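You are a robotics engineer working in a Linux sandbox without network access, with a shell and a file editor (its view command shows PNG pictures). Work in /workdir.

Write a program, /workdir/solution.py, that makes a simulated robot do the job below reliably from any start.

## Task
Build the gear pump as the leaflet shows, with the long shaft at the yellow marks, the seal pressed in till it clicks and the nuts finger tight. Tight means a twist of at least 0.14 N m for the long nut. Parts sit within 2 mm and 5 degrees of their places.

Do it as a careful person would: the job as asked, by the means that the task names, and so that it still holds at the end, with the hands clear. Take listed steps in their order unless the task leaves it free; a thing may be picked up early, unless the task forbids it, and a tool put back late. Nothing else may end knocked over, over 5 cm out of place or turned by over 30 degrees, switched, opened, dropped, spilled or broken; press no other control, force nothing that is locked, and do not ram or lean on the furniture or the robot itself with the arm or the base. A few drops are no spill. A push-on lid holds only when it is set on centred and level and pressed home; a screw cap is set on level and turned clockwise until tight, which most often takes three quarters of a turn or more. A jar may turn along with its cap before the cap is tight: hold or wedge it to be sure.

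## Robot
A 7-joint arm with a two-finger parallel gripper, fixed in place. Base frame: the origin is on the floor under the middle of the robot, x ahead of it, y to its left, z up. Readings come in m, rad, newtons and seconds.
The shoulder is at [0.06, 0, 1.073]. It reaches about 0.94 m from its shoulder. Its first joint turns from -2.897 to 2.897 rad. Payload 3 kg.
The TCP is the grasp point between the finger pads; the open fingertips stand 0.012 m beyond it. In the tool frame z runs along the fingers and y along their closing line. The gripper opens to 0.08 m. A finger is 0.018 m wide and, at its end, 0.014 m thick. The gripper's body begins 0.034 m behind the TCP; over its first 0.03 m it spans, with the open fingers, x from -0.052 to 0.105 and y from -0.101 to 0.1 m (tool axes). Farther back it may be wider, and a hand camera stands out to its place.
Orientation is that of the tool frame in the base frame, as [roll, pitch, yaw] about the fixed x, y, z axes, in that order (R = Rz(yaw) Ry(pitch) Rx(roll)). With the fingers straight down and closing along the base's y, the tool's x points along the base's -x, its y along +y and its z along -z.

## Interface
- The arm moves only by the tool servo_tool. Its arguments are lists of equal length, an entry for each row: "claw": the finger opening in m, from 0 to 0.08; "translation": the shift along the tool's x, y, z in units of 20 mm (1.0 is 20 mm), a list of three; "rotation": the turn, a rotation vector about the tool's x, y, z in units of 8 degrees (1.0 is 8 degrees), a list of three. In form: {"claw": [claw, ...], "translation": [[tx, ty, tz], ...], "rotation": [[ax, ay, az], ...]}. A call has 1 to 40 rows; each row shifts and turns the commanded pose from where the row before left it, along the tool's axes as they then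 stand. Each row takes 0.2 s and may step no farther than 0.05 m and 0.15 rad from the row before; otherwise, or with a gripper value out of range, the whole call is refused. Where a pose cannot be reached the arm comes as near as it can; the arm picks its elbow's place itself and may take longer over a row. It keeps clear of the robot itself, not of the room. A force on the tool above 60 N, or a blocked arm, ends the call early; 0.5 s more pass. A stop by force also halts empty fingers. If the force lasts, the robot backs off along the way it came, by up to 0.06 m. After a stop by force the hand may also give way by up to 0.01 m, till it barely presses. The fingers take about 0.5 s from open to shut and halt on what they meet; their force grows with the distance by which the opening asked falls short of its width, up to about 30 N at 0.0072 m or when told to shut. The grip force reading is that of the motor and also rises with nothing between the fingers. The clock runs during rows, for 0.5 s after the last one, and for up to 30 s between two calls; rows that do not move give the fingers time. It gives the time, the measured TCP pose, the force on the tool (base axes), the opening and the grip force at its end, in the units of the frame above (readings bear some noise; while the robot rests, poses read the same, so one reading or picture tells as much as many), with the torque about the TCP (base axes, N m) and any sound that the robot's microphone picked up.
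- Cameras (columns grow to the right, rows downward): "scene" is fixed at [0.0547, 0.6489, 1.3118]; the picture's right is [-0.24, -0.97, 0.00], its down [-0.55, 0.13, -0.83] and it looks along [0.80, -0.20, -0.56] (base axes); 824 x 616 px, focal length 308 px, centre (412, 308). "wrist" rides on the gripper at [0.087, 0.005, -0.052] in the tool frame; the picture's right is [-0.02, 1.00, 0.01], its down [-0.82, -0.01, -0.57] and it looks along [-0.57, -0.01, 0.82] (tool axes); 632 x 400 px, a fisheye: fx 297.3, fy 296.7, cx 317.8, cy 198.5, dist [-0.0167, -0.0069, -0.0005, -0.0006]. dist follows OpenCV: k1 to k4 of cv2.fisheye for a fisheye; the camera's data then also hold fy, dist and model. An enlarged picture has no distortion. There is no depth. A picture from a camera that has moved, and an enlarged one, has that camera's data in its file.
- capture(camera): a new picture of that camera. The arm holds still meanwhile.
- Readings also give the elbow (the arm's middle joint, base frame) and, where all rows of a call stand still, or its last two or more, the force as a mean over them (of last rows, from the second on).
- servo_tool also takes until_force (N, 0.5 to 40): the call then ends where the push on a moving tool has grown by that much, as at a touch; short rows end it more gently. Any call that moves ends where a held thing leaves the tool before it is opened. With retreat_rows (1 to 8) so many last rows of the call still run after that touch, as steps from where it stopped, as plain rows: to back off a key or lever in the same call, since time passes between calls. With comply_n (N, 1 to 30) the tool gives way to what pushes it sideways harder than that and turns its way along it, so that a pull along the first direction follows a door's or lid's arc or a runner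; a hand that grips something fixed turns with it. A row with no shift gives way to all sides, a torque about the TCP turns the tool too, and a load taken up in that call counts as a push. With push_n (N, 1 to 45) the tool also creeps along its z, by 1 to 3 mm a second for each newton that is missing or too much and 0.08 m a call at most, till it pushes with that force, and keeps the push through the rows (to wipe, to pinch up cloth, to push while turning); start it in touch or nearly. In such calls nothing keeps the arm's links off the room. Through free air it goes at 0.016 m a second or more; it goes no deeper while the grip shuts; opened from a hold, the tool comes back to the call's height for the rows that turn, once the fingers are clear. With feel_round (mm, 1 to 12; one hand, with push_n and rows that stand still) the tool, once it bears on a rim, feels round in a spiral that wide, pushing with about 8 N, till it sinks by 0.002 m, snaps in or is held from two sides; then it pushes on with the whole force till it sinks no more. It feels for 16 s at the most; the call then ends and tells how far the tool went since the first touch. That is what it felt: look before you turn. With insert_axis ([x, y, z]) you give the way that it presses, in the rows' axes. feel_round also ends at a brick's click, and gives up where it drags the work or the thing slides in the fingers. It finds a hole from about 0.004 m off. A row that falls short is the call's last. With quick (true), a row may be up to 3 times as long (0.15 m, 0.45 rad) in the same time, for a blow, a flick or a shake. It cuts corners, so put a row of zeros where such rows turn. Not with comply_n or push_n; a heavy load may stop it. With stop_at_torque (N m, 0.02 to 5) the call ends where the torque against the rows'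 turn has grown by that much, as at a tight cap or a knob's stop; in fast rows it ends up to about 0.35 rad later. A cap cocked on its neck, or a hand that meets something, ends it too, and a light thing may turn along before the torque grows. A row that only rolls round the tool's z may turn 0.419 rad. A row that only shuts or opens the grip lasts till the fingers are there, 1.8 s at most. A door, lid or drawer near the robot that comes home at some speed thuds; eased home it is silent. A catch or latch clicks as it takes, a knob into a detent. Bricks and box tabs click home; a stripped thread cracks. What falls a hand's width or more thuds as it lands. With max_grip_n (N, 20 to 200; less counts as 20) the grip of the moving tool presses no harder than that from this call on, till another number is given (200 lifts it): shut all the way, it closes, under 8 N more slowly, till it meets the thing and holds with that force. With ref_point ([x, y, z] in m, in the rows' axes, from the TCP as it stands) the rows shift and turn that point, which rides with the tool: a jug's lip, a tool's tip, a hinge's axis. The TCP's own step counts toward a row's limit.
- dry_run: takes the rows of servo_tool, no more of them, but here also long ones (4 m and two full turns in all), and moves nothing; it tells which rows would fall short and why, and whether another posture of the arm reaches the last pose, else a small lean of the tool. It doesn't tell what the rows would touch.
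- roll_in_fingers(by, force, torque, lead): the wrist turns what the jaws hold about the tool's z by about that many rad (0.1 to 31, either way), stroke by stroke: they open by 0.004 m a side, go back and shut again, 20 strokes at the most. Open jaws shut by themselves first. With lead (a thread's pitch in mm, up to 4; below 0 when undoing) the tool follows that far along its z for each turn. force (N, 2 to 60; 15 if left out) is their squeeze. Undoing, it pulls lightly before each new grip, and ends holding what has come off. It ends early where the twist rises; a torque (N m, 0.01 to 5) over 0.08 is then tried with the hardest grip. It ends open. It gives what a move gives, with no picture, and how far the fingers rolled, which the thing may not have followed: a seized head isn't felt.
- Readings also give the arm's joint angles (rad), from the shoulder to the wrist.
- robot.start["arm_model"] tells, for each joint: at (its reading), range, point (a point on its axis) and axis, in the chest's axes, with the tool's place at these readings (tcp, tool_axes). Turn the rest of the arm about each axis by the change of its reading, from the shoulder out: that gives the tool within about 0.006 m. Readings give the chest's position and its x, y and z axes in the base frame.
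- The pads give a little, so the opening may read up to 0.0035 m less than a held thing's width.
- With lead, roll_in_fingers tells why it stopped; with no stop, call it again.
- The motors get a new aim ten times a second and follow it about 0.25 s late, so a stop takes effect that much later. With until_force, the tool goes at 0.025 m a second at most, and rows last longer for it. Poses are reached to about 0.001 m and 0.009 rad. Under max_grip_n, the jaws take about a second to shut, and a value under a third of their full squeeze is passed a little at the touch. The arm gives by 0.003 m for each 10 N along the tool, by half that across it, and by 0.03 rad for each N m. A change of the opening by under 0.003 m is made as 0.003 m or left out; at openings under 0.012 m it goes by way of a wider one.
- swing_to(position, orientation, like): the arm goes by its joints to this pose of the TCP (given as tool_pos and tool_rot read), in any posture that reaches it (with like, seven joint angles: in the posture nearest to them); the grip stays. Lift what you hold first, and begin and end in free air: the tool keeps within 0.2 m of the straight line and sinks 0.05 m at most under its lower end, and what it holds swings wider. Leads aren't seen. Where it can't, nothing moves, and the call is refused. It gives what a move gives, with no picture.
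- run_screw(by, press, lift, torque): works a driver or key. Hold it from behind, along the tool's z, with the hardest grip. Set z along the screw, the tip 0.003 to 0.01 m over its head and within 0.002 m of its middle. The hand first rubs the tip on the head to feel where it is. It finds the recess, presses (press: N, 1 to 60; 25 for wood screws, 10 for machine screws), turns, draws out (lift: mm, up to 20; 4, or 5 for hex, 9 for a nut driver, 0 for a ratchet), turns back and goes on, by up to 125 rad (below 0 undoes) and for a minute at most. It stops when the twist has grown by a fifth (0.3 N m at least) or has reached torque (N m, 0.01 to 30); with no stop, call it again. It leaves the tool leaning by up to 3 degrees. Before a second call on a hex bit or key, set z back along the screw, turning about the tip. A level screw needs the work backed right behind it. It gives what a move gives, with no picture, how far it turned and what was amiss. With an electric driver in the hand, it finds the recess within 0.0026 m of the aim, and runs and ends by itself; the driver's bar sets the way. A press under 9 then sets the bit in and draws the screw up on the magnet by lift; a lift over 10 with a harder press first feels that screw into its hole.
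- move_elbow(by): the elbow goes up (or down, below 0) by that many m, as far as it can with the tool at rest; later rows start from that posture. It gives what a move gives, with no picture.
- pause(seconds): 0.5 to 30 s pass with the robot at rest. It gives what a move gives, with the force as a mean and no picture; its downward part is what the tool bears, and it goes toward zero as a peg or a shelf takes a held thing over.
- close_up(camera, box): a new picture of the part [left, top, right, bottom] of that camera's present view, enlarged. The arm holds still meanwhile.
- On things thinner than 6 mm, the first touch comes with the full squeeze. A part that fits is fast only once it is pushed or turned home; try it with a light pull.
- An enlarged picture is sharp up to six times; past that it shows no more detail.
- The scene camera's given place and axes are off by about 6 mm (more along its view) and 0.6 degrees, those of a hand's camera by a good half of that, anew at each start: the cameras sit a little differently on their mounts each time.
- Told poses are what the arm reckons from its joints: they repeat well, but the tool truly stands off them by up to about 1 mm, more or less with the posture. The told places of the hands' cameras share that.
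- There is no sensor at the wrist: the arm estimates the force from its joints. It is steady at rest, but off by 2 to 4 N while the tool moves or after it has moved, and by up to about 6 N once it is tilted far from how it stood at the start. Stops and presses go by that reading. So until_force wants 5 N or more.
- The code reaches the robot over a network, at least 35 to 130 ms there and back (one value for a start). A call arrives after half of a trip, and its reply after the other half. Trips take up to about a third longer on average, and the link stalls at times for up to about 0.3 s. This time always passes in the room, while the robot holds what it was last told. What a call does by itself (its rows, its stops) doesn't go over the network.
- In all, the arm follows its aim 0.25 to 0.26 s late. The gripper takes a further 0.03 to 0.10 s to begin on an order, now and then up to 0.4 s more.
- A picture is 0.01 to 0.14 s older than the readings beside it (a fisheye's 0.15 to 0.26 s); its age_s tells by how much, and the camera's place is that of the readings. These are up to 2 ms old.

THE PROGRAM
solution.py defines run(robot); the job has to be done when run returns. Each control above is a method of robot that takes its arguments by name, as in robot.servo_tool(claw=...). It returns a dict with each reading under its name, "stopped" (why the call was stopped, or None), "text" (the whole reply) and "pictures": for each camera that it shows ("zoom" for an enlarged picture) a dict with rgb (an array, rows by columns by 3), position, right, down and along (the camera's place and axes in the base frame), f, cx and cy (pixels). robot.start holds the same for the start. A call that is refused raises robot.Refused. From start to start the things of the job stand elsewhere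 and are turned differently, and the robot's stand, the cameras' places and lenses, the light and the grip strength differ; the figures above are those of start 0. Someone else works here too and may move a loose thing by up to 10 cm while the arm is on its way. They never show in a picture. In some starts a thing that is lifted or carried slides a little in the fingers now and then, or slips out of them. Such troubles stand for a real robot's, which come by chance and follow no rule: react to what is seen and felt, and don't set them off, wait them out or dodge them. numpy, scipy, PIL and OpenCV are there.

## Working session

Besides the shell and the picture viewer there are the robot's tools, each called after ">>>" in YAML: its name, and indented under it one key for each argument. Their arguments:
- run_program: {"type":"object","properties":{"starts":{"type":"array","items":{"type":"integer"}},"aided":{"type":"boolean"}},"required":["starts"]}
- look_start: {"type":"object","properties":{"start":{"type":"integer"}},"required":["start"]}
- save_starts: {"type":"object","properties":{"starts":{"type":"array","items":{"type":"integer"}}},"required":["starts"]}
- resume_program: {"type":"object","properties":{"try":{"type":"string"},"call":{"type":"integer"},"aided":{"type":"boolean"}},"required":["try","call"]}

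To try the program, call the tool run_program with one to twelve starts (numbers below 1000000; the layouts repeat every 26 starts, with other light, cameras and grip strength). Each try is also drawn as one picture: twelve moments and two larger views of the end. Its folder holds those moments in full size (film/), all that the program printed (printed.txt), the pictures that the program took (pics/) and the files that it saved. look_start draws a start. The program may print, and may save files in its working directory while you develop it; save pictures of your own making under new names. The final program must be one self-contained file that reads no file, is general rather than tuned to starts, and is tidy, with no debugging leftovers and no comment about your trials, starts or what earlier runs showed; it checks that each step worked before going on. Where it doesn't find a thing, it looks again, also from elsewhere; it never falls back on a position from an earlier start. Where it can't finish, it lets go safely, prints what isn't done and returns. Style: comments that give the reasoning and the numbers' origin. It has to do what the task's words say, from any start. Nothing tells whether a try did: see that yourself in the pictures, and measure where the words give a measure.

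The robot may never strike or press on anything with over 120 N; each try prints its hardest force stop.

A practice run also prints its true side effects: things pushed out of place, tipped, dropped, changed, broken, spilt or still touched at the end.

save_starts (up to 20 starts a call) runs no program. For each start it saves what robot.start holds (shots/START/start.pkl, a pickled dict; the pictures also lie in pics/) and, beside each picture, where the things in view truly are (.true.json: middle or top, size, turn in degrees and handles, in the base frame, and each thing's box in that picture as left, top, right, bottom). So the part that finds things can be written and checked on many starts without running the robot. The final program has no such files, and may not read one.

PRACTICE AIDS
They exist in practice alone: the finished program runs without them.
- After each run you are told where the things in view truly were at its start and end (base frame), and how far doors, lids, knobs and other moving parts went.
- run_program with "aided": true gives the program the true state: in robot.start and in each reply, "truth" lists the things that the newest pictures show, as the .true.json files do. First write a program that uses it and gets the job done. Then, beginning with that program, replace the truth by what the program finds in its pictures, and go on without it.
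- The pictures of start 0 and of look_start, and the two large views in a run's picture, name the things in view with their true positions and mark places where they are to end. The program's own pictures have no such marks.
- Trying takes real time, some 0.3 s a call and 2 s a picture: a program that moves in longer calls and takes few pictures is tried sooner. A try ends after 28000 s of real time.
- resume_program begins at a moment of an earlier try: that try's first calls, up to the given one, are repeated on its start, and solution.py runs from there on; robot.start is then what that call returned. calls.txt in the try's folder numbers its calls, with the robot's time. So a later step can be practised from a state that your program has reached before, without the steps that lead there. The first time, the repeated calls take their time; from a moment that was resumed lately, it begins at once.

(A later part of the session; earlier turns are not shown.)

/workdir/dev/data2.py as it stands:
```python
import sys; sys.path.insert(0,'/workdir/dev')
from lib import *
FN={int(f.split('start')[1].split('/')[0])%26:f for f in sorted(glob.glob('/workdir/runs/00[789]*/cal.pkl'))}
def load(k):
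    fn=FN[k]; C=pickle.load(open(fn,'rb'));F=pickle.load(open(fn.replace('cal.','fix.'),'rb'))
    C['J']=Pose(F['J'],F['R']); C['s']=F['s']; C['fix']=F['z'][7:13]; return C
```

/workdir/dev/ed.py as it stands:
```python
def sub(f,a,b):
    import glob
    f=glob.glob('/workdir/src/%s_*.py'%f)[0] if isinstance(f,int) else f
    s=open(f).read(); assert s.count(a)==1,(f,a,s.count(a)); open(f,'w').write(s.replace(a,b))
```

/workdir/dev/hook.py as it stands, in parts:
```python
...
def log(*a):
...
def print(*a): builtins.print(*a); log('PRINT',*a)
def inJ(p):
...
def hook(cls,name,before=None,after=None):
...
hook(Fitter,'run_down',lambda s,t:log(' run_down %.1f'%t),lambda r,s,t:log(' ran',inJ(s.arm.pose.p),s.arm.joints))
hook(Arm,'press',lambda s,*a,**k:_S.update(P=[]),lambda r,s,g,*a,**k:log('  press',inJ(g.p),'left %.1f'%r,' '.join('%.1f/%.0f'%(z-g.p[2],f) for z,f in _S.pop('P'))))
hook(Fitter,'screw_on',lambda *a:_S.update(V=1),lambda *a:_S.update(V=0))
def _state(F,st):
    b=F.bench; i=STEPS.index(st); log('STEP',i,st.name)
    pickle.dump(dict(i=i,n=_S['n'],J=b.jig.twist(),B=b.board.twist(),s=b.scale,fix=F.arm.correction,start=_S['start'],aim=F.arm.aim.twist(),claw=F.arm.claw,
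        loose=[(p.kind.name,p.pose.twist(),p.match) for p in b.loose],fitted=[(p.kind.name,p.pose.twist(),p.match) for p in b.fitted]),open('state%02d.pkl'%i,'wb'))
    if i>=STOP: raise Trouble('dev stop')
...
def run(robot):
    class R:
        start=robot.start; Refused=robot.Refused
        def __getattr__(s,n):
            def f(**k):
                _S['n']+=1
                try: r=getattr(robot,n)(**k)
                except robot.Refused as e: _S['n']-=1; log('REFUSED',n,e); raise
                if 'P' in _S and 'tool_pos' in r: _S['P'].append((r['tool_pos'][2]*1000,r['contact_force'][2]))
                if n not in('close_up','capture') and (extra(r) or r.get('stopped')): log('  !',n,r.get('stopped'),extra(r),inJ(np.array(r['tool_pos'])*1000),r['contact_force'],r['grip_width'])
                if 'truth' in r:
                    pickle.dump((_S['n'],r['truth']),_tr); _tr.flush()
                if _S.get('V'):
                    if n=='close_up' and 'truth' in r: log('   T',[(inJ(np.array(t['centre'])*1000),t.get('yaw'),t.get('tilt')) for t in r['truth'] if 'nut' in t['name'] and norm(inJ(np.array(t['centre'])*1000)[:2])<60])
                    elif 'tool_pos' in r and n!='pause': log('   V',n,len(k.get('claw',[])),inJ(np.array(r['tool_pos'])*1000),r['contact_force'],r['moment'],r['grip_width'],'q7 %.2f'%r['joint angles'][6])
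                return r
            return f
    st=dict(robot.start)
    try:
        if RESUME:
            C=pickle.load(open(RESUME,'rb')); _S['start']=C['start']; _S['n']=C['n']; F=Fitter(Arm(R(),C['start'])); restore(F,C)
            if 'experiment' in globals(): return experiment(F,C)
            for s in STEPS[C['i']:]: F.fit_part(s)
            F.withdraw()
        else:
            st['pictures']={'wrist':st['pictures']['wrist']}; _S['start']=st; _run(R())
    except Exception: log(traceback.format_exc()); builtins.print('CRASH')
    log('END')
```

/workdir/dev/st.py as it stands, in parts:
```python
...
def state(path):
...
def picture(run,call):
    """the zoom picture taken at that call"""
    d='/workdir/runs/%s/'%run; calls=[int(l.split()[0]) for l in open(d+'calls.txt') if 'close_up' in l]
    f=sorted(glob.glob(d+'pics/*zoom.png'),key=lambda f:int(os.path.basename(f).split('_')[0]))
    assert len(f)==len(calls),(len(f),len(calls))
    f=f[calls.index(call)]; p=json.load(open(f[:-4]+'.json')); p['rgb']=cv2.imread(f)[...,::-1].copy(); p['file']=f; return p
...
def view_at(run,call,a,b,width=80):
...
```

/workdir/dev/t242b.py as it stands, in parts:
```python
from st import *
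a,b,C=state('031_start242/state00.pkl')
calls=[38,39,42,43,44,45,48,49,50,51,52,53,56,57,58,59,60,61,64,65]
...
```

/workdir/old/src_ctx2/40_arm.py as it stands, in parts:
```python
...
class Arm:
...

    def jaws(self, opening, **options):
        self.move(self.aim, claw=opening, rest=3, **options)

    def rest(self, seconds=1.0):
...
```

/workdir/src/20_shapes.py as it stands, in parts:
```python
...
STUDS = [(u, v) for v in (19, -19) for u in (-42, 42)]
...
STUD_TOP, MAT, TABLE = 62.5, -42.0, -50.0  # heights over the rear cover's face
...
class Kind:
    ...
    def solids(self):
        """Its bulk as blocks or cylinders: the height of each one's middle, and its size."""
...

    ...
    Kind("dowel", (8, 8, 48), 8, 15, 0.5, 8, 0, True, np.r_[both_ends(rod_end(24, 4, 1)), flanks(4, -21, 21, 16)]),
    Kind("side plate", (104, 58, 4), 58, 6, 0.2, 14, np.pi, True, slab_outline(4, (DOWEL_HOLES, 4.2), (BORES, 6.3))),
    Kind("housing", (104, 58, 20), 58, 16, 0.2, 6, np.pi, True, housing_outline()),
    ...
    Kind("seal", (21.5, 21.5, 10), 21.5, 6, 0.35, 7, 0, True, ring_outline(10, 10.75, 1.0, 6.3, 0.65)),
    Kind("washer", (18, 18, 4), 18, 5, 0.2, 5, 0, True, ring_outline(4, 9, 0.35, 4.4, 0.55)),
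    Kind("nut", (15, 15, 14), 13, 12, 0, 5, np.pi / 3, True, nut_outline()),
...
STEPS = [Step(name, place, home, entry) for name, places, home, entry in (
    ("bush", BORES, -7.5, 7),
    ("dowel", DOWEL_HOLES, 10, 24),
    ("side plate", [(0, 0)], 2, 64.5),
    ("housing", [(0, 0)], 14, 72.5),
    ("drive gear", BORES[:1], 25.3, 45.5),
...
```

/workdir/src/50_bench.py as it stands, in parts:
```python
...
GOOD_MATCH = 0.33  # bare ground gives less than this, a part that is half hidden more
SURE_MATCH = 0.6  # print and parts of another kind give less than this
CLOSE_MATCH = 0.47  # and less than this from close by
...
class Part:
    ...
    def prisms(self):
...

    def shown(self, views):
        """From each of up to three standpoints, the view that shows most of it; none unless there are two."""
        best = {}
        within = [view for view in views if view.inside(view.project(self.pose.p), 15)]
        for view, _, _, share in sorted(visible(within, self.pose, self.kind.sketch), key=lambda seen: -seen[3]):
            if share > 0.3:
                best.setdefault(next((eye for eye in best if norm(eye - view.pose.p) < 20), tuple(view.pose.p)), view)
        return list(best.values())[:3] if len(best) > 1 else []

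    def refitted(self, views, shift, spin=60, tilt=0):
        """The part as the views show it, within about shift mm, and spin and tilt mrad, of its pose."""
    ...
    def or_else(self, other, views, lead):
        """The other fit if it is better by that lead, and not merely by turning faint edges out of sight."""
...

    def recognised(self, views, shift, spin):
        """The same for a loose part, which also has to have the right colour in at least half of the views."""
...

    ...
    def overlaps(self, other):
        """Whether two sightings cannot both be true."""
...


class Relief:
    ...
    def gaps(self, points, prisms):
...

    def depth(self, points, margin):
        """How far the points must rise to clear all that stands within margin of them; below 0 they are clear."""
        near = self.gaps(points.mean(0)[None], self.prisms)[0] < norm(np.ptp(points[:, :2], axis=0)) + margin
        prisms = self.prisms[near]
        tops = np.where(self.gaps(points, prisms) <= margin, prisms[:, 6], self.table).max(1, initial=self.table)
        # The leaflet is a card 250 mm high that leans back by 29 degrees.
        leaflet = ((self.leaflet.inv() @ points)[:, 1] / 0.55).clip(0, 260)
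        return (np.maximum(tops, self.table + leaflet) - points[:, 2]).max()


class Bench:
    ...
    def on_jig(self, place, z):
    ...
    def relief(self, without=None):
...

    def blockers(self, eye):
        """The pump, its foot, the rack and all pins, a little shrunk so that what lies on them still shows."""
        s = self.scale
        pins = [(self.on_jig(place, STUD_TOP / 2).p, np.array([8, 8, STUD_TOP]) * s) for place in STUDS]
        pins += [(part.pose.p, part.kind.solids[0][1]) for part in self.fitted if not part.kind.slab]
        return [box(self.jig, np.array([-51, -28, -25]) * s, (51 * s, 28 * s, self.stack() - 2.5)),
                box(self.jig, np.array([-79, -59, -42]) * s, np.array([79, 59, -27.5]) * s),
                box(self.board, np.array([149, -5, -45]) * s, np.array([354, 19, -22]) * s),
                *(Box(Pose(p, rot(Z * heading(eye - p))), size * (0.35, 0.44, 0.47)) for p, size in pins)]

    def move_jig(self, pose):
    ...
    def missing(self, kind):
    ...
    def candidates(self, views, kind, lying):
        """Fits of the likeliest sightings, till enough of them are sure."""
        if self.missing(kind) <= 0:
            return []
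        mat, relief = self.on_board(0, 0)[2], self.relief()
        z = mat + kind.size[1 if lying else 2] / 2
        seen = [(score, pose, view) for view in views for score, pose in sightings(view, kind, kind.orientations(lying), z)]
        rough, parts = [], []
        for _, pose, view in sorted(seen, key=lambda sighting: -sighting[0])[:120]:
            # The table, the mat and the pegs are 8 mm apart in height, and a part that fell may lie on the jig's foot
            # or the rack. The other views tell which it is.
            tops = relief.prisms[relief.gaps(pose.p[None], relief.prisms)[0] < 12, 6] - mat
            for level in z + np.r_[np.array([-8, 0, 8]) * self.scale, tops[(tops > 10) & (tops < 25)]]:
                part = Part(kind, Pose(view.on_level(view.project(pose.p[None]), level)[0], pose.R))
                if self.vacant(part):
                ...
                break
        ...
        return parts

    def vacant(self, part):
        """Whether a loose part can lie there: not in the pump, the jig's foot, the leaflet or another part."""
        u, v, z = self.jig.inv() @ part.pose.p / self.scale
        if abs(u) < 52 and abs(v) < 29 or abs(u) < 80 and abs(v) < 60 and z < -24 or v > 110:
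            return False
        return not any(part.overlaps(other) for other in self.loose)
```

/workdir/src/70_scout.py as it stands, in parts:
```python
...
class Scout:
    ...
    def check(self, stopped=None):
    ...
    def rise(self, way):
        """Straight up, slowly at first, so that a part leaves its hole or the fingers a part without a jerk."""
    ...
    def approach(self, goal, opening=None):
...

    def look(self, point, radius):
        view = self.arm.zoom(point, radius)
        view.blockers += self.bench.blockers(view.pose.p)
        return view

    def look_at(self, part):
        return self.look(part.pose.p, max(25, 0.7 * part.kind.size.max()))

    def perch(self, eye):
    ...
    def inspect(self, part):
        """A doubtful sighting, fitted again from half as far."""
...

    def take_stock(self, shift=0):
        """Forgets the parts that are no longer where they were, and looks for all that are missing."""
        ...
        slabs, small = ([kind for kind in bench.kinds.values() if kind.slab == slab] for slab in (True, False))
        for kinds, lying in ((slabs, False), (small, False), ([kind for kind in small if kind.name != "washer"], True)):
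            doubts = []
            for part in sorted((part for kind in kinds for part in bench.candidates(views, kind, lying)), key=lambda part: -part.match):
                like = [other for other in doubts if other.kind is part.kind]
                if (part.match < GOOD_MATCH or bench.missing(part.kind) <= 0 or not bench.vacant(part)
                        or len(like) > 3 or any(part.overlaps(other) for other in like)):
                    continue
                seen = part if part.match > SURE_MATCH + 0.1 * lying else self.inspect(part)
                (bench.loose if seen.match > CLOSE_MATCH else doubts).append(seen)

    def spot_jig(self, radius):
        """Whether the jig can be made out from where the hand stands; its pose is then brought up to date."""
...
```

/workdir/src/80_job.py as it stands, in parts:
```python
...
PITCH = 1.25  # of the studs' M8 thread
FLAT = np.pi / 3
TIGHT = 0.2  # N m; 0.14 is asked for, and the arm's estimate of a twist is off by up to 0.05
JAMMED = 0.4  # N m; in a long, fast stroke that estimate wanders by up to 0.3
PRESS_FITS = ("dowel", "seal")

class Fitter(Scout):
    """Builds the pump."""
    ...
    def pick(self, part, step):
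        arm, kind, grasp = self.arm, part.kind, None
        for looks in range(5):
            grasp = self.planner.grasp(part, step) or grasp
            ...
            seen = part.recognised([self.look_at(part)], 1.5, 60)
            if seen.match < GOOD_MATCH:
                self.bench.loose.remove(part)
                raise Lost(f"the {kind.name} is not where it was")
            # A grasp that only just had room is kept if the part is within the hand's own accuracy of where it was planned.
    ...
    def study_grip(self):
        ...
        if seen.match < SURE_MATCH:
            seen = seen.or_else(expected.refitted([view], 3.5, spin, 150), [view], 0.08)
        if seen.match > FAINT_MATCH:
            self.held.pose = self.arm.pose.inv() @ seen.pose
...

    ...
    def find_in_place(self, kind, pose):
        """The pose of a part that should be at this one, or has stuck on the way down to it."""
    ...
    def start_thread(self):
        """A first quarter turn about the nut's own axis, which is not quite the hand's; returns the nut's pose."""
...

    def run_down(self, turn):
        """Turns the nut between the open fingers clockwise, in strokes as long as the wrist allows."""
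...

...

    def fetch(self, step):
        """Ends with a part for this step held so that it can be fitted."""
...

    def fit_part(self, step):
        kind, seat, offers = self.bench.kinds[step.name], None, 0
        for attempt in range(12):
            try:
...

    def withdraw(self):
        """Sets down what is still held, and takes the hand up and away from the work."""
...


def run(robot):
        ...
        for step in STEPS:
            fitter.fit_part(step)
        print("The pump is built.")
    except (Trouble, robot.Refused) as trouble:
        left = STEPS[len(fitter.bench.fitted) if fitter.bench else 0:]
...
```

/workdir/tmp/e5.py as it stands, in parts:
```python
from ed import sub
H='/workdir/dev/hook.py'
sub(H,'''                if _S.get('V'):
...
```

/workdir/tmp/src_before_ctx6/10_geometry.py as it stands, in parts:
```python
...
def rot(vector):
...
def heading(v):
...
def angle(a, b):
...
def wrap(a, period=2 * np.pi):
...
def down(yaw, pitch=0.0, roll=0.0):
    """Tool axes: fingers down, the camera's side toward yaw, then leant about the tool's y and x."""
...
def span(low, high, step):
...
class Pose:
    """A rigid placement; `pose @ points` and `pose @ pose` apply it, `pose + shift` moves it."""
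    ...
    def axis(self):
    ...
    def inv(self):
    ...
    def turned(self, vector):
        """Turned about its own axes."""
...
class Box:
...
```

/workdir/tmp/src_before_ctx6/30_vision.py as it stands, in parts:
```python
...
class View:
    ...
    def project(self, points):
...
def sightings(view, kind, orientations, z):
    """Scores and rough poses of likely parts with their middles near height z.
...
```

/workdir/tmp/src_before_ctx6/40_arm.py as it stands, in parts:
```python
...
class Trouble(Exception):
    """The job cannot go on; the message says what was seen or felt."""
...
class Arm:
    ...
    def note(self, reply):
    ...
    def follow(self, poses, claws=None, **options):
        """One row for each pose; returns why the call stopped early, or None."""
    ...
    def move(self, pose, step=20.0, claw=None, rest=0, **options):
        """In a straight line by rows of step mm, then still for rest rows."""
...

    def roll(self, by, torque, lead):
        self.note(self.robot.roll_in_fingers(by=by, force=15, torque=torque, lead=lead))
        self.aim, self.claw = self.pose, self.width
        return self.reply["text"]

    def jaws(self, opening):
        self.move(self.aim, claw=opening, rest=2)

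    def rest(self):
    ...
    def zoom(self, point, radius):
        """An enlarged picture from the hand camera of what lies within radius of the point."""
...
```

```bash
cd /workdir && grep -h TORQUE runs/031_*/log.txt | cut -d' ' -f2- | cut -c1-330
```

```text
TORQUE 1 grip 31.8 -0.05 -0.04/12.4 2:0.10/12.4 4:0.24/12.6 6:0.19/12.8 9:0.19/13.0 11:0.24/13.1 -0.03 nut turned 1.3 deg jig True 0.1 deg 
TORQUE 1 grip 32.0 0.05 -0.01/12.4 2:0.26/12.4 4:0.30/12.6 6:0.22/12.8 9:0.16/13.1 11:0.18/13.1 13:0.17/13.3 16:0.12/13.7 18:0.11/13.7 20:0.03/13.9 23:0.03/14.0 25:0.07/14.0 27:0.05/14.0 29:0.05/14.0 32:0.02/14.0 -0.06 nut turned 1.7 deg jig True -0.0 deg 
TORQUE -1 grip 32.3 -0.03 -0.04/12.4 -2:-0.19/12.4 -4:-0.21/12.4 -6:-0.22/12.4 -9:-0.24/12.4 -11:-0.15/12.4 -14:-0.11/12.4 -16:-0.18/12.4 -18:-0.11/12.4 -20:-0.06/12.4 -23:-0.12/12.4 -0.03 nut turned -20.7 deg jig True -0.1 deg 
TORQUE 1 grip 66.4 0.24 0.28/12.1 1:0.40/12.1 4:0.52/12.1 6:0.49/12.1 8:0.63/12.1 11:0.71/12.1 0.20 nut turned 7.9 deg jig True 0.0 deg 
TORQUE 1 grip 66.0 0.19 0.22/12.1 1:0.54/12.1 3:0.80/12.1 6:0.59/12.3 8:0.72/12.3 10:0.70/12.3 13:0.59/12.3 15:0.72/12.3 17:0.47/12.5 19:0.55/12.8 22:0.52/13.0 24:0.41/13.2 26:0.41/13.2 29:0.35/13.4 31:0.44/13.6 0.01 nut turned 12.2 deg jig True 0.1 deg 
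TORQUE -1 grip 66.5 0.14 0.18/12.1 -2:-0.26/12.1 -4:-0.38/12.1 -6:-0.39/12.3 -9:-0.37/12.3 -11:-0.32/12.3 -13:-0.44/12.3 -15:-0.27/12.3 -18:-0.18/12.3 -20:-0.13/12.3 -22:-0.13/12.3 0.15 nut turned -18.9 deg jig True 0.0 deg 
TORQUE 1 grip 45.8 0.19 0.14/11.8 2:0.28/11.8 4:0.41/11.8 6:0.31/12.2 8:0.40/12.2 11:0.49/12.2 0.22 nut turned 7.6 deg jig True 0.0 deg 
TORQUE 1 grip 45.8 0.04 0.02/11.8 1:0.14/11.8 4:0.23/12.2 6:0.35/12.2 8:0.22/12.2 11:0.38/12.2 13:0.25/12.5 15:0.36/12.5 17:0.26/12.8 20:0.24/13.1 22:0.28/13.1 25:0.16/13.1 27:0.12/13.4 29:0.15/13.4 31:0.32/13.4 0.12 nut turned 6.4 deg jig True 0.0 deg 
TORQUE -1 grip 45.9 -0.03 0.02/11.8 -2:-0.27/11.8 -4:-0.43/12.2 -7:-0.43/12.2 -9:-0.35/12.2 -11:-0.33/12.2 -13:-0.37/12.2 -16:-0.39/12.2 -18:-0.31/12.2 -20:-0.27/12.2 -22:-0.36/12.2 -0.29 nut turned -19.9 deg jig True -0.1 deg 
TORQUE 1 grip 32.2 -0.27 -0.29/12.4 2:-0.05/12.4 4:0.04/12.4 6:0.06/12.7 8:0.08/12.7 11:0.18/13.0 -0.03 nut turned 0.9 deg jig True 0.0 deg 
TORQUE 1 grip 32.1 0.00 0.00/12.4 2:0.21/12.4 4:0.30/12.7 6:0.26/12.7 8:0.17/13.0 11:0.20/13.3 13:0.16/13.3 16:0.05/13.6 18:0.12/13.6 20:0.04/13.9 22:0.10/13.9 25:0.01/13.9 27:0.04/13.9 30:0.09/13.9 32:0.05/13.9 0.07 nut turned 1.6 deg jig True 0.0 deg 
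TORQUE -1 grip 31.9 -0.12 -0.16/12.4 -2:-0.32/12.4 -4:-0.29/12.4 -7:-0.31/12.4 -9:-0.21/12.4 -11:-0.27/12.4 -14:-0.27/12.4 -16:-0.26/12.4 -18:-0.22/12.4 -21:-0.30/12.4 -23:-0.29/12.4 -0.26 nut turned -20.8 deg jig True 0.0 deg 
TORQUE 1 grip 55.8 0.27 0.26/12.2 1:0.60/12.2 4:0.65/12.2 6:0.69/12.2 8:0.64/12.2 11:0.74/12.2 0.11 nut turned 7.5 deg jig False 0.0 deg 
TORQUE 1 grip 56.2 0.20 0.18/12.2 2:0.54/12.2 4:0.57/12.2 6:0.67/12.2 8:0.45/12.2 11:0.62/12.2 13:0.61/12.2 15:0.55/12.5 17:0.63/12.7 20:0.61/13.0 22:0.43/13.0 24:0.48/13.3 27:0.37/13.5 29:0.55/13.5 32:0.38/13.5 0.09 nut turned 10.9 deg jig True 0.3 deg 
TORQUE -1 grip 55.7 0.01 -0.03/12.2 -1:-0.35/12.2 -4:-0.19/12.2 -6:-0.46/12.2 -8:-0.29/12.2 -11:-0.30/12.2 -13:-0.29/12.2 -15:-0.31/12.2 -18:-0.12/12.2 -20:-0.23/12.2 -22:-0.19/12.2 0.19 nut turned -19.5 deg jig True 0.0 deg 
TORQUE 1 grip 60.6 0.42 0.38/12.0 2:0.37/12.0 4:0.32/12.0 6:0.38/12.0 8:0.57/12.0 10:0.51/12.0 0.23 nut turned 9.8 deg jig True -0.1 deg 
TORQUE 1 grip 59.8 0.14 0.23/12.0 1:0.35/12.0 4:0.66/12.0 6:0.63/12.0 8:0.58/12.0 11:0.57/12.0 13:0.48/12.0 15:0.65/12.0 18:0.66/12.0 20:0.54/12.0 22:0.71/12.0 24:0.92/12.0 26:0.76/12.0 29:0.75/12.0 31:0.89/12.0 0.27 nut turned 26.1 deg jig True 0.0 deg 
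TORQUE -1 grip 60.0 0.19 0.31/12.0 -1:-0.27/12.0 -4:-0.40/12.0 -6:-0.10/12.0 -8:-0.25/12.0 -11:-0.28/12.0 -13:-0.32/12.0 -15:-0.18/12.0 -18:-0.13/12.0 -20:-0.23/12.0 -23:-0.33/12.0 0.07 nut turned -19.0 deg jig True 0.0 deg 
TORQUE 1 grip 50.7 0.15 0.11/12.5 2:0.49/12.5 4:0.56/12.5 6:0.56/12.5 8:0.60/12.5 11:0.58/12.5 0.08 nut turned 7.2 deg jig True 0.4 deg 
TORQUE 1 grip 50.8 0.22 0.23/12.2 2:0.54/12.2 4:0.64/12.5 6:0.52/12.5 9:0.56/12.8 11:0.60/13.1 13:0.57/13.1 16:0.53/13.4 18:0.47/13.4 20:0.38/13.4 22:0.33/13.8 25:0.32/13.8 27:0.34/13.8 30:0.35/13.8 32:0.31/13.8 0.19 nut turned 2.6 deg jig True 0.0 deg 
TORQUE -1 grip 51.3 0.29 0.34/12.2 -2:0.07/12.2 -4:-0.06/12.2 -6:-0.05/12.2 -9:-0.02/12.2 -11:-0.07/12.2 -13:-0.06/12.2 -16:-0.05/12.2 -18:-0.13/12.2 -20:-0.05/12.2 -23:-0.03/12.2 0.28 nut turned -19.3 deg jig True 0.0 deg 
TORQUE 1 grip 38.0 0.21 0.21/11.7 2:0.36/11.8 4:0.41/11.8 6:0.40/11.8 9:0.49/11.8 11:0.40/12.2 0.09 nut turned 4.6 deg jig True 0.1 deg 
TORQUE 1 grip 38.1 0.35 0.34/11.7 2:0.53/11.8 4:0.54/11.8 6:0.47/12.0 9:0.25/12.2 11:0.36/12.5 14:0.25/12.6 16:0.22/12.8 18:0.27/13.0 20:0.27/13.0 23:0.26/13.1 25:0.30/13.1 27:0.22/13.3 30:0.33/13.3 32:0.30/13.3 0.20 nut turned 1.6 deg jig True -0.0 deg 
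TORQUE -1 grip 38.0 0.27 0.23/11.7 -2:-0.05/11.8 -4:-0.10/11.8 -7:-0.07/11.8 -9:-0.21/11.8 -11:-0.08/11.8 -13:-0.10/11.8 -16:-0.18/11.8 -18:-0.16/11.8 -21:-0.17/11.8 -23:-0.13/11.8 -0.02 nut turned -20.4 deg jig True -0.0 deg 
TORQUE 1 grip 49.0 0.08 0.10/12.2 2:0.33/12.2 4:0.30/12.2 6:0.22/12.2 9:0.35/12.2 11:0.44/12.2 0.09 nut turned 9.3 deg jig True -0.0 deg 
TORQUE 1 grip 49.2 0.06 0.00/12.2 1:0.37/12.2 4:0.37/12.2 6:0.26/12.2 8:0.39/12.3 11:0.42/12.3 13:0.40/12.3 15:0.26/12.3 17:0.25/12.3 20:0.35/12.3 22:0.40/12.4 24:0.47/12.4 27:0.42/12.5 29:0.46/12.6 31:0.37/12.9 0.00 nut turned 21.3 deg jig True 0.0 deg 
TORQUE -1 grip 49.1 -0.01 -0.03/12.2 -2:-0.33/12.2 -4:-0.28/12.3 -6:-0.25/12.3 -9:-0.34/12.3 -11:-0.41/12.3 -13:-0.28/12.3 -16:-0.32/12.3 -18:-0.33/12.3 -20:-0.33/12.3 -22:-0.23/12.3 0.03 nut turned -19.5 deg jig True 0.1 deg 
TORQUE 1 grip 33.6 0.04 0.05/11.6 2:0.24/11.6 4:0.28/11.6 6:0.29/11.6 8:0.48/11.6 11:0.35/11.6 0.17 nut turned 9.3 deg jig True 0.0 deg 
TORQUE 1 grip 33.9 -0.01 0.03/11.6 2:0.32/11.6 4:0.31/11.6 6:0.29/11.6 9:0.33/11.6 11:0.23/11.6 13:0.37/11.6 15:0.48/11.6 17:0.42/11.9 20:0.42/12.2 22:0.44/12.2 25:0.52/12.5 27:0.31/12.5 29:0.40/12.8 31:0.42/12.8 0.08 nut turned 13.0 deg jig True -0.0 deg 
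TORQUE -1 grip 34.2 0.10 0.20/11.6 -1:-0.37/11.6 -4:-0.25/11.6 -6:-0.57/11.6 -8:-0.25/11.6 -11:-0.21/11.6 -13:-0.33/11.6 -15:-0.21/11.6 -18:-0.26/11.6 -20:-0.20/11.6 -22:-0.04/11.6 0.00 nut turned -20.2 deg jig True -0.0 deg 
```

```bash
cd /workdir && cp -r src tmp/src_031 && cat > tmp/e1.py <<'E'
from ed import sub
# --- bites
sub(20,'Kind("side plate", (104, 58, 4), 58, 6, 0.2, 14,','Kind("side plate", (104, 58, 4), 58, 9, 0.2, 17,')
sub(20,'Kind("washer", (18, 18, 4), 18, 5, 0.2, 5,','Kind("washer", (18, 18, 4), 18, 8, 0.2, 7,')
# --- arm
sub(40,'''    def roll(self, by, torque, lead):
        self.note(self.robot.roll_in_fingers(by=by, force=15, torque=torque, lead=lead))
        self.aim, self.claw = self.pose, self.width
        return self.reply["text"]

    def jaws(self, opening):
        self.move(self.aim, claw=opening, rest=2)
''','''    def jaws(self, opening, **options):
        self.move(self.aim, claw=opening, rest=2, **options)
''')
# --- bench
sub(50,'''    def shown(self, views):''','''    def screen(self, eye):
        """What an upright pin hides from eye, a little shrunk so that what touches it still shows."""
        return Box(Pose(self.pose.p, rot(Z * heading(eye - self.pose.p))), self.kind.solids[0][1] * (0.35, 0.44, 0.47))

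    def shown(self, views):''') if 0 else None
sub(50,'''    def blockers(self, eye):
        """The pump, its foot, the rack and all pins, a little shrunk so that what lies on them still shows."""
        s = self.scale
        pins = [(self.on_jig(place, STUD_TOP / 2).p, np.array([8, 8, STUD_TOP]) * s) for place in STUDS]
        pins += [(part.pose.p, part.kind.solids[0][1]) for part in self.fitted if not part.kind.slab]
''','''    def blockers(self, eye, bystanders=()):
        """The pump, its foot, the rack and all pins, a little shrunk so that what lies on them still shows."""
        s = self.scale
        pins = [(self.on_jig(place, STUD_TOP / 2).p, np.array([8, 8, STUD_TOP]) * s) for place in STUDS]
        pins += [(part.pose.p, part.kind.solids[0][1]) for part in self.fitted if not part.kind.slab]
        pins += [(part.pose @ (Z * z), size) for part in bystanders for z, size in part.kind.solids
                 if not part.kind.slab and abs(part.pose.axis[2]) > 0.9]
''')
sub(50,'''        """Whether a loose part can lie there: not in the pump, the jig's foot, the leaflet or another part."""
        u, v, z = self.jig.inv() @ part.pose.p / self.scale
        if abs(u) < 52 and abs(v) < 29 or abs(u) < 80 and abs(v) < 60 and z < -24 or v > 110:
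            return False
''','''        """Whether a loose part can lie there: not on the pump, in the leaflet, in a fixture or in another part."""
        u, v, _ = self.jig.inv() @ part.pose.p / self.scale
        if abs(u) < 52 and abs(v) < 29 or v > 110 or (self.relief().tops(part.pose.p, 1) > part.pose.p[2] + 2).any():
            return False
''')
sub(50,'''    def depth(self, points, margin):''','''    def tops(self, point, margin):
        return self.prisms[self.gaps(point[None], self.prisms)[0] < margin, 6]

    def depth(self, points, margin):''')
sub(50,'relief.prisms[relief.gaps(pose.p[None], relief.prisms)[0] < 12, 6] - mat','relief.tops(pose.p, 12) - mat')
# --- scout
sub(70,'''    def look(self, point, radius):
        view = self.arm.zoom(point, radius)
        view.blockers += self.bench.blockers(view.pose.p)
        return view

    def look_at(self, part):
        return self.look(part.pose.p, max(25, 0.7 * part.kind.size.max()))
''','''    def look(self, point, radius, bystanders=()):
        view = self.arm.zoom(point, radius)
        view.blockers += self.bench.blockers(view.pose.p, bystanders)
        return view

    def look_at(self, part):
        others = [other for other in self.bench.loose if other is not part]
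        return self.look(part.pose.p, max(25, 0.7 * part.kind.size.max()), others)
''')
sub(70,'''        for kinds, lying in ((slabs, False), (small, False), ([kind for kind in small if kind.name != "washer"], True)):
            doubts = []
            for part in sorted((part for kind in kinds for part in bench.candidates(views, kind, lying)), key=lambda part: -part.match):
                like = [other for other in doubts if other.kind is part.kind]
                if (part.match < GOOD_MATCH or bench.missing(part.kind) <= 0 or not bench.vacant(part)
                        or len(like) > 3 or any(part.overlaps(other) for other in like)):
                    continue
                seen = part if part.match > SURE_MATCH + 0.1 * lying else self.inspect(part)
                (bench.loose if seen.match > CLOSE_MATCH else doubts).append(seen)
''','''        doubts = self.identify(views, slabs, False) + self.identify(views, small, False)
        doubts += self.identify(views, [kind for kind in small if kind.name != "washer"], True)
        # The kit is complete, so a part that is still missing is most likely the best of the doubtful sightings.
        for part in sorted(doubts, key=lambda part: -part.match):
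            if part.match > GOOD_MATCH + 0.05 and bench.wants(part):
                bench.loose.append(part)
''')
sub(70,'''    def take_stock(self, shift=0):''','''    def identify(self, views, kinds, lying):
        """Adds the missing parts of these kinds that are seen for sure; returns the doubtful sightings."""
        bench, doubts, known = self.bench, [], -1
        while known < len(bench.loose):  # once a part has been named, it no longer crowds out those of other kinds
            known = len(bench.loose)
            parts = [part for kind in kinds for part in bench.candidates(views, kind, lying)]
            for part in sorted(parts, key=lambda part: -part.match):
                like = [other for other in doubts if other.kind is part.kind]
                if part.match > GOOD_MATCH and bench.wants(part) and len(like) < 4 and not any(map(part.overlaps, like)):
                    seen = part if part.match > SURE_MATCH + 0.1 * lying else self.inspect(part)
                    seen.match -= 0.07 * lying  # the outline of a lying part is mostly straight, as many other edges are
                    (bench.loose if seen.match > CLOSE_MATCH and bench.vacant(seen) else doubts).append(seen)
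        return doubts

    def take_stock(self, shift=0):''')
sub(50,'''        return not any(part.overlaps(other) for other in self.loose)
''','''        return not any(part.overlaps(other) for other in self.loose)

    def wants(self, part):
        return self.missing(part.kind) > 0 and self.vacant(part)
''')
# --- job
sub(80,'''TIGHT = 0.2  # N m; 0.14 is asked for, and the arm's estimate of a twist is off by up to 0.05
JAMMED = 0.4  # N m; in a long, fast stroke that estimate wanders by up to 0.3
''','''JAMMED = 0.4  # N m; in a long, fast stroke the arm's estimate of a twist wanders by up to 0.3
''')
sub(80,'''        arm, kind, grasp = self.arm, part.kind, None
''','''        arm, kind, grasp, from_above = self.arm, part.kind, None, None
''')
sub(80,'''            if seen.match < GOOD_MATCH:
                self.bench.loose.remove(part)
''','''            if seen.match < GOOD_MATCH:  # it may only be hidden from here
                seen = from_above = from_above or self.inspect(part)
            if seen.match < (CLOSE_MATCH if seen is from_above else GOOD_MATCH):
                self.bench.loose.remove(part)
''')
sub(80,'''            seen = seen.or_else(expected.refitted([view], 3.5, spin, 150), [view], 0.08)
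''','''            # A part slides downward. A fit that has it sideways off the pads has most likely mistaken its distance.
            slid, pads = expected.refitted([view], 3.5, spin, 150), self.arm.pose @ (Z * 4)
            sideways = norm((slid.pose @ (expected.pose.inv() @ pads) - pads)[:2])
            seen = seen.or_else(slid, [view], 0.06 + 0.025 * sideways)
''')
s=open('/workdir/src/80_job.py').read()
i,j=s.index('    def run_down('),s.index('    def fetch(')
s=s[:i]+'''    def wind_up(self, turn, opening, **options):
        """Turns the open hand back by whole flats and shuts it on the nut; returns how much of the turn it can make."""
        arm = self.arm
        low, high = arm.limits[6] + (0.12, -0.15)
        back = min((arm.joints[6] - low) // FLAT, np.ceil((arm.joints[6] + turn - high) / FLAT)).clip(0) * FLAT
        stroke = min(turn, high - arm.joints[6] + back)
        rolls = [arm.aim.turned(Z * -a) for a in span(0, back, 0.41)]
        ready = rolls[-1] + Z * -PITCH * stroke / (2 * np.pi)
        self.check(arm.follow(rolls + [ready] * 2, [opening] * (len(rolls) + 1) + [0], **options))
        return stroke

    def run_down(self, turn):
        """Turns the nut between the open fingers clockwise, in strokes as long as the wrist allows."""
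        arm, opening = self.arm, self.arm.claw
        while turn > 0.2:
            stroke = self.wind_up(turn, opening)
            if arm.follow([arm.aim.turned(Z * a) for a in span(0, stroke, 0.41)[1:]], stop_at_torque=JAMMED):
                break
            turn -= stroke
        arm.jaws(opening)

    def tighten(self):
        """Turns the nut on by thirds of a flat; returns whether it has stopped and begun to prise the fingers apart.

        The arm's estimate of a twist is too rough to show 0.14 N m. But a flat is 7 mm wide, so it takes 0.2 N m to
        force even the weakest grip, of 30 N, open. The grip is capped, which keeps the twist under about 0.45 N m.
        """
        arm, opening, tight = self.arm, self.arm.claw, False
        stroke = self.wind_up(4 * FLAT, opening, max_grip_n=35)
        narrowest = arm.width
        while stroke > FLAT / 4 and not tight:
            self.check(arm.follow([arm.aim.turned(Z * FLAT / 3)]))
            stroke, narrowest = stroke - FLAT / 3, min(narrowest, arm.width)
            tight = arm.width > narrowest + 0.55  # on a nut that turns freely the opening wanders by 0.3 mm
        arm.jaws(opening, max_grip_n=200)
        return tight

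    def screw_on(self, kind, step, pose):
        """Runs the nut down till a third of a turn is left, then tightens it; returns its pose."""
        arm, bench = self.arm, self.bench
        pose, tight = self.start_thread() if self.held else pose, False
        for _ in range(12):
            pose = self.find_in_place(kind, pose)
            if not self.spot_jig(95):  # little of the jig shows from here, but the nut moves with it
                bench.move_jig(bench.jig + (pose.p - bench.on_jig(step.place, 0).p) * (0.6, 0.6, 0))
            seat = bench.on_jig(step.place, step.home)
            height = pose.p[2] - seat.p[2]
            if tight and height < 1:
                self.rise(kind.bite + 8)
                return pose
            # The nearest pair of flats that the wrist can turn to; a turn to the left lowers its joint's angle.
            yaw = heading(arm.aim.R[:, 0])
            turns = wrap(heading(pose.R[:, 0]) - yaw, FLAT) + np.array([0, FLAT, -FLAT])
            yaw += next(turn for turn in turns if arm.limits[6, 0] + 0.05 < arm.joints[6] - turn < arm.limits[6, 1] - 0.05)
            tool = Pose(seat.p + Z * (height + kind.height / 2 + 12.5 - kind.bite), down(yaw))
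            if norm(tool.p - arm.aim.p) > 8:
                self.approach(tool, kind.size[0] + 3.5)
            self.check(arm.move(tool, rest=1))
            grip, tight = tool.inv() @ pose, False
            if height > 0.8:
                self.run_down((height - 0.4) * (0.9 if height > 3 else 1) * 2 * np.pi / PITCH)
            else:
                tight = self.tighten()
            if "crack" in arm.sounds:
                raise Trouble("a thread has been stripped")
            pose = arm.pose @ grip
        raise Trouble("a nut does not get tight")

'''+s[j:]
open('/workdir/src/80_job.py','w').write(s)
E
dev/py tmp/e1.py; cat dev/plan_test.py; ls dev
```

```text
from data2 import *
def bench_of(k):
    C=load(k); J=C['J']; J=Pose(J.p,rot(Z*heading(J.R[:,0]))); b=Bench(J,C['s']); a=Arm(None,C['start'])
    for t in C['T']:
        if t['name'] in NAMES:
            kd=b.kinds[NAMES[t['name']]]; R=rot(Z*np.radians(t['yaw']))
            if t['tilt']>20: R=rot(J.R[:,0]*np.radians(t['tilt']))@J.R
            b.loose.append(Part(kd,Pose(np.array(t['centre'])*1000,R)))
    return a,b
if __name__=='__main__':
  for k in map(int,sys.argv[1:]):
    a,b=bench_of(k); P=Planner(a,b); out=[]; t0=time.time()
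    for st in STEPS:
        kd=b.kinds[st.name]; L=sorted([p for p in b.loose if p.kind is kd],key=lambda p:norm(p.pose.p-a.shoulder))
        if L:
            p=L[0]; g=P.grasp(p,st)
            while not g and b.cramped<3: b.cramped+=1; g=P.grasp(p,st); out.append('L')
            b.cramped=0
            if not g: out.append('NONE:%s%s'%(st.name,(b.jig.inv()@p.pose.p).round()))
            else:
                s=st.name[:2]+'%.0f'%(angle(g.tool.axis,-Z)*100)+('' if g.opening-kd.grip>15 else 'o%.0f'%(g.opening-kd.grip))
                if not P.seating(g.held,st): s+='B%s'%(b.jig.inv()@P.berth(g.held,st,p).p)[:2].round()
                else: s+='d%.0f'%P.seating(g.held,st)[1]
                out.append(s)
            b.loose.remove(p)
        if st.name!='nut' and not P.tamping(kd,st): out.append('notamp')
        b.fitted.append(Part(kd,b.on_jig(st.place,st.home)))
    print(k,'%.0fs'%(time.time()-t0),' '.join(out),flush=True)
base.py
collect.py
core.py
data.py
data2.py
data3.py
det.py
ed.py
exp.py
hook.py
hook0.py
lg
lib.py
matches.py
mk.sh
mont.py
plan_test.py
py
show.sh
slides.py
st.py
t242.py
t242b.py
torque.py
vis0.py
```

```bash
cd /workdir && cat > tmp/e2.py <<'E'
from ed import sub
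sub(80,'''    def fit_part(self, step):
        kind, seat, offers = self.bench.kinds[step.name], None, 0
''','''    def fit_part(self, step, seat=None):
        """Does one step, whatever goes wrong on the way; seat is the part's pose if it is on the pump already."""
        kind, offers = self.bench.kinds[step.name], 0
''')
sub(80,'''    def withdraw(self):''','''    def go_round(self):
        """Tries the first three nuts once more, since one may slacken as the next draws the stack together."""
        for step, nut in list(zip(STEPS, self.bench.fitted))[-4:-1]:
            self.bench.fitted.remove(nut)
            self.fit_part(step, nut.pose)

    def withdraw(self):''')
sub(80,'''            fitter.fit_part(step)
''','''            fitter.fit_part(step)
        fitter.go_round()
''')
sub('/workdir/dev/hook.py',"hook(Arm,'press',","hook(Fitter,'tighten',lambda s:log(' tighten'),lambda r,s:log(' tightened',r))\nhook(Fitter,'find_in_place',after=lambda r,s,k,p:k.name=='nut' and log(' nut at',inJ(r.p),'yaw %.1f'%(np.degrees(heading(r.R[:,0]))%60)))\nhook(Arm,'press',")
sub('/workdir/dev/hook.py',"open('state%02d.pkl'%i,'wb'))","open('state%02d%s.pkl'%(i,'b'*len(a)),'wb'))")
sub('/workdir/dev/hook.py',"def _state(F,st):","def _state(F,st,*a):")
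sub('/workdir/dev/hook.py',"            F.withdraw()","            F.go_round(); F.withdraw()")
sub('/workdir/dev/hook.py',"r['grip_width'],'q7","r['grip_width'],r['gripper_force'],'q7")
E
dev/py tmp/e2.py; (TO=400 dev/py dev/plan_test.py 0 1 2 3 4 5 6 7 8 9 10 11 12 > tmp/p1.txt & TO=400 dev/py dev/plan_test.py 13 14 15 17 18 19 20 21 22 23 24 25 > tmp/p2.txt; wait); cat tmp/p1.txt tmp/p2.txt
```

```text
0 5s bu15d10 bu15d10 do15d0 do45d0 si4d14 ho0d0 dr15d0 id15d8 si32o7B[300 -210] co0d0 se0d4 wa0d0 wa0d0 wa0d0 wa0d0 nu0d0
1 2s bu15d10 bu15d10 do0d0 do0d0 si0d13 ho0d0 dr0d0 id0d6 si0d6 co0d0 se0d4 wa0d0 wa0d0 wa0d0 wa0d0 nu0d0
2 2s bu15d8 bu15d8 do0d0 do30d0 si0d11 ho0d0 dr0d0 id0d6 si0d6 co0d0 se0d4 wa0d0 wa0d0 wa0d0 wa0d0 nu0d0
3 1s bu0d10 bu0d10 do0d0 do0d0 si0d9 ho0d0 dr0d0 id0d6 si0d6 co0d0 se0d4 wa0d0 wa0d0 wa0d0 wa0d0 nu0d0
4 10s bu15d9 bu15d9 do30d0 do60B[30 -208] si0d12 ho0d0 dr15d0 id0d6 si0d6 co0d0 se15d6 wa0d0 wa0d0 wa0d0 wa0d0 nu0d0
5 10s bu15d8 bu15d8 do30d0 do75B[233 -204] si0d11 ho0d0 dr15d0 id30d5 si0d6 co0d0 se0d4 wa0d0 wa0d0 wa0d0 wa0d0 nu0d0
6 2s bu15d8 bu15d8 do0d0 do0d0 si0d10 ho0d0 dr0d0 id0d6 si0d6 co0d0 se0d4 wa0d0 wa0d0 wa0d0 wa0d0 nu0d0
7 3s bu15d8 bu15d8 do30d0 do45d0 si0d11 ho0d0 dr15d0 id15d7 si0d6 co0d0 se0d4 wa0d0 wa0d0 wa0d0 wa0d0 nu0d0
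8 3s bu0d10 bu0d10 do45d0 do45d0 si0d9 ho0d0 dr15d0 id30d4 si0d6 co0d0 se0d4 wa0d0 wa0d0 wa0d0 wa0d0 nu0d0
9 3s bu15d9 bu15d9 do15d0 do30d0 si0d13 ho0d0 dr0d0 id15d7 si16d7 co0d0 se0d4 wa0d0 wa0d0 wa0d0 wa0d0 nu0d0 nu0d0
10 8s bu15d8 L bu30o7d5 do15d0 do30d0 si0d12 ho0o7d0 dr0d0 id0d6 si4d7 co0d0 se30d7 wa0d0 wa0d0 wa0d0 wa0d0 nu0d0
11 3s bu15d9 bu15d9 do30d0 do45d0 si0d12 ho0d0 dr0d0 id15d7 si4d7 co0d0 se0d4 wa0d0 wa0d0 wa0d0 wa0d0 nu0d0
12 2s bu0d10 bu15d8 do0d0 do15d0 si0d9 ho0d0 dr0d0 id0d6 si0d6 co0d0 se0d4 wa0d0 wa0d0 wa0d0 wa0d0 nu0d0 nu0d0
13 2s bu15d10 bu15d10 do0d0 do0d0 si0d13 ho0d0 dr0d0 id0d6 si0d6 co15d0 se0d4 wa0d0 wa0d0 wa0d0 wa0d0 nu0d0
14 3s bu15d7 bu15d8 do30d0 do45d0 si0d10 ho0d0 dr0d0 id15d6 si0d6 co0d0 se0d4 wa0d0 wa0d0 wa0d0 wa0d0 nu0d0 nu0d0
15 2s bu0d9 bu15o12d8 do0d0 do0d0 si0d8 ho0d0 dr0d0 id0d6 si0d6 co0d0 se0d4 wa0d0 wa0d0 wa0d0 wa0d0 nu0d0 nu0d0
17 2s bu15d8 bu15d8 do15d0 do30d0 si0d12 ho0d0 dr0d0 id0d6 si0d6 co4d0 se0d4 wa0d0 wa0d0 wa0d0 wa0d0 nu0d0
18 3s bu15d8 bu15d8 do30d0 do30d0 si0d12 ho0d0 dr0d0 id15d6 si0d6 co0d0 se0d4 wa0d0 wa0d0 wa0d0 wa0d0 nu0d0
19 2s bu0d10 bu0d10 do0d0 do0d0 si0d9 ho0d0 dr0d0 id0d6 si0d6 co0d0 se0d4 wa0d0 wa0d0 wa0d0 wa0d0 nu0d0 nu0d0
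20 2s bu15d8 bu24d9 do0d0 do30d0 si0d12 ho0d0 dr0d0 id0d6 si0d6 co0d0 se0d4 wa0d0 wa0d0 wa0d0 wa0d0 nu0d0
21 2s bu15d8 bu15d8 do0d0 do15d0 si0d10 ho0d0 dr0d0 id0d6 si0d6 co0o12d0 se0d4 wa0d0 wa0d0 wa0d0 wa0d0 nu0d0 nu0o7d0 nu0d0 nu0d0
22 3s bu15d9 bu15d9 do15d0 do45d0 si0d13 ho15o7d0 dr0d0 id0d6 si0d6 co0d0 se0d4 wa0d0 wa0d0 wa0d0 wa0d0 nu0d0
23 2s bu15d8 bu15o12d8 do0d0 do0d0 si0d10 ho0d0 dr0d0 id0d6 si0d6 co0d0 se0d4 wa0d0 wa0d0 wa0d0 wa0d0 nu0d0
24 2s bu0d10 bu0d8 do0d0 do0d0 si0d9 ho0d0 dr0d0 id0d6 si0d6 co0d0 se0d4 wa0d0 wa0d0 wa0d0 wa0d0 nu37B[223 -196]
25 2s bu15d8 bu15d8 do0d0 do0d0 si0d10 ho0d0 dr0d0 id0d6 si0d6 co0d0 se0d4 wa0d0 wa0d0 wa0d0 wa0d0 nu0d0
```

```bash
cd /workdir && cat > tmp/e3.py <<'E'
from ed import sub
sub(20,'Kind("washer", (18, 18, 4), 18, 8, 0.2, 7,','Kind("washer", (18, 18, 4), 18, 5, 0.2, 5,')
E
dev/py tmp/e3.py
dev/lg 031_start244 | grep -B6 -A3 "slipped" | grep -v stock | cut -c1-220
cat > dev/restock.py <<'E'
from st import *
# replays the first take_stock of a run on its recorded pictures; inspections that were recorded are reused
def replay(run):
    a,b,C=state(run+'/state00.pkl'); old=b.loose; b.loose=[]
    d='/workdir/runs/%s/'%run; L=open(d+'log.txt').read().split('\n'); n0=int([l for l in L if ' cal ' in l][0].split('|')[0])
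    calls=[c for c in (int(l.split()[0]) for l in open(d+'calls.txt') if 'close_up' in l) if n0<c<=C['n']]
    V=[view_at(run,c,a,b) for c in calls]; S=Fitter(a); S.bench=b; S.survey=lambda shift:V[:20]; notes=[]
    def inspect(part):
        for i in range(20,len(V),2):
            if norm(V[i].project(part.pose.p)-V[i].size/2)<60:
                r=part.recognised(V[i:i+2],2.5,200); notes.append('%s %.2f>%.2f'%(part.kind.name,part.match,r.match)); return r
        notes.append('%s %.2f NEW%s'%(part.kind.name,part.match,(b.jig.inv()@part.pose.p).round())); return replace(part,match=0.2)
    S.inspect=inspect; t=time.time(); S.take_stock()
    new=[(p.kind.name,round(p.match,2),(b.jig.inv()@p.pose.p).round()) for p in b.loose if not any(o.kind.name==p.kind.name and norm(o.pose.p-p.pose.p)<3 for o in old)]
    print(run,'%.0fs'%(time.time()-t),len(old),len(b.loose),'new',new,'MISSING',[k.name for k in b.kinds.values() if b.missing(k)>0],notes,flush=True)
for r in sys.argv[1:]: replay(r)
E
(TO=560 dev/py dev/restock.py 031_start242 031_start246 031_start234 031_start235 > tmp/p1.txt & TO=560 dev/py dev/restock.py 031_start244 031_start247 031_start258 031_start255 > tmp/p2.txt; wait); cat tmp/p1.txt tmp/p2.txt
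```

```text
378|530|1306 press [13.2 0.1 45.8] left -0.4 2.3/0 -0.4/-1 -0.4/-1
382|534|1323 see idler gear 0.60 d [0.4 0.5 0.5][0 0 -68] J [13 0.6 14]
382|534|1323 STEP 8 side plate
382|534|1323 pick [-307.2 13.9 -31.2]
387|544|1333 see side plate 0.71 d [-0.6 0.1 0.4][3 1 0] J [-306.6 13.8 -30.8]
390|547|1362 ! servo_tool stopped in row 5: the held thing left the tool5: the held thing left the tool[-306.8 13.1 10.6] [-0.5, -0.1, 0.2] 0.0
390|549|1362 PRINT side plate: the side plate slipped out of the fingers; trying again
421|570|1405 pick [-307.6 14.4 -31.5]
425|587|1418 see side plate 0.70 d [-0.8 0.1 0.7][6 2 0] J [-306.7 14.4 -30.8]
430|593|1452 see side plate 0.65 d [-0.8 0 -1.3][-5 4 2] J [-306.6 14.6 0.6]
430|593|1452 held [0.8 0.1 9.4] [-4 -35 -999] w 56.1 60.1
431|593|1456 ! servo_tool stopped in row 4: the held thing left the tool: thud | stopped in row 4: the held thing left the tool[-307.2 14.7 90.3] [0.1, 0.2, -1.0] 0.0
431|595|1456 PRINT side plate: the side plate slipped out of the fingers; trying again
461|613|1498 pick [-307.1 15.8 -31.7]
465|631|1510 see side plate 0.72 d [-0.7 0.3 0.7][6 3 -1] J [-306.5 15.5 -30.9]
031_start242 59s 18 19 new [('cover', (0.66), array([-394., -219., -32])), ('dowel', (0.44), array([298., -12., -17]))] MISSING [] ['washer 0.60>0.59', 'dowel 0.53>0.44', 'dowel 0.42>0.13', 'dowel 0.38>0.06', 'dowel 0.37>0.05']
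031_start246 40s 19 19 new [] MISSING [] ['dowel 0.56>0.67']
031_start234 40s 19 19 new [] MISSING [] ['washer 0.59>0.69', 'washer 0.59>0.63', 'washer 0.59>0.71', 'dowel 0.58>0.60']
031_start235 34s 19 19 new [] MISSING [] []
031_start244 43s 19 19 new [] MISSING [] ['dowel 0.58>0.66', 'washer 0.55>0.68']
031_start247 37s 19 19 new [] MISSING [] ['washer 0.59>0.68', 'washer 0.58>0.65', 'washer 0.55>0.64', 'washer 0.54>0.66']
031_start258 47s 19 19 new [] MISSING [] ['nut 0.35 NEW[43 -216 -34]', 'nut 0.50>0.51', 'nut 0.45 NEW[42 -212 -21]', 'nut 0.44 NEW[44 -217 -36]', 'nut 0.43 NEW[-65 -109 -39]']
031_start255 41s 19 15 new [] MISSING ['washer'] ['washer 0.58 NEW[-166 -175 -31]', 'washer 0.58 NEW[-214 -175 -31]', 'washer 0.57 NEW[-265 -173 -31]', 'washer 0.56 NEW[-314 -175 -32]']
```

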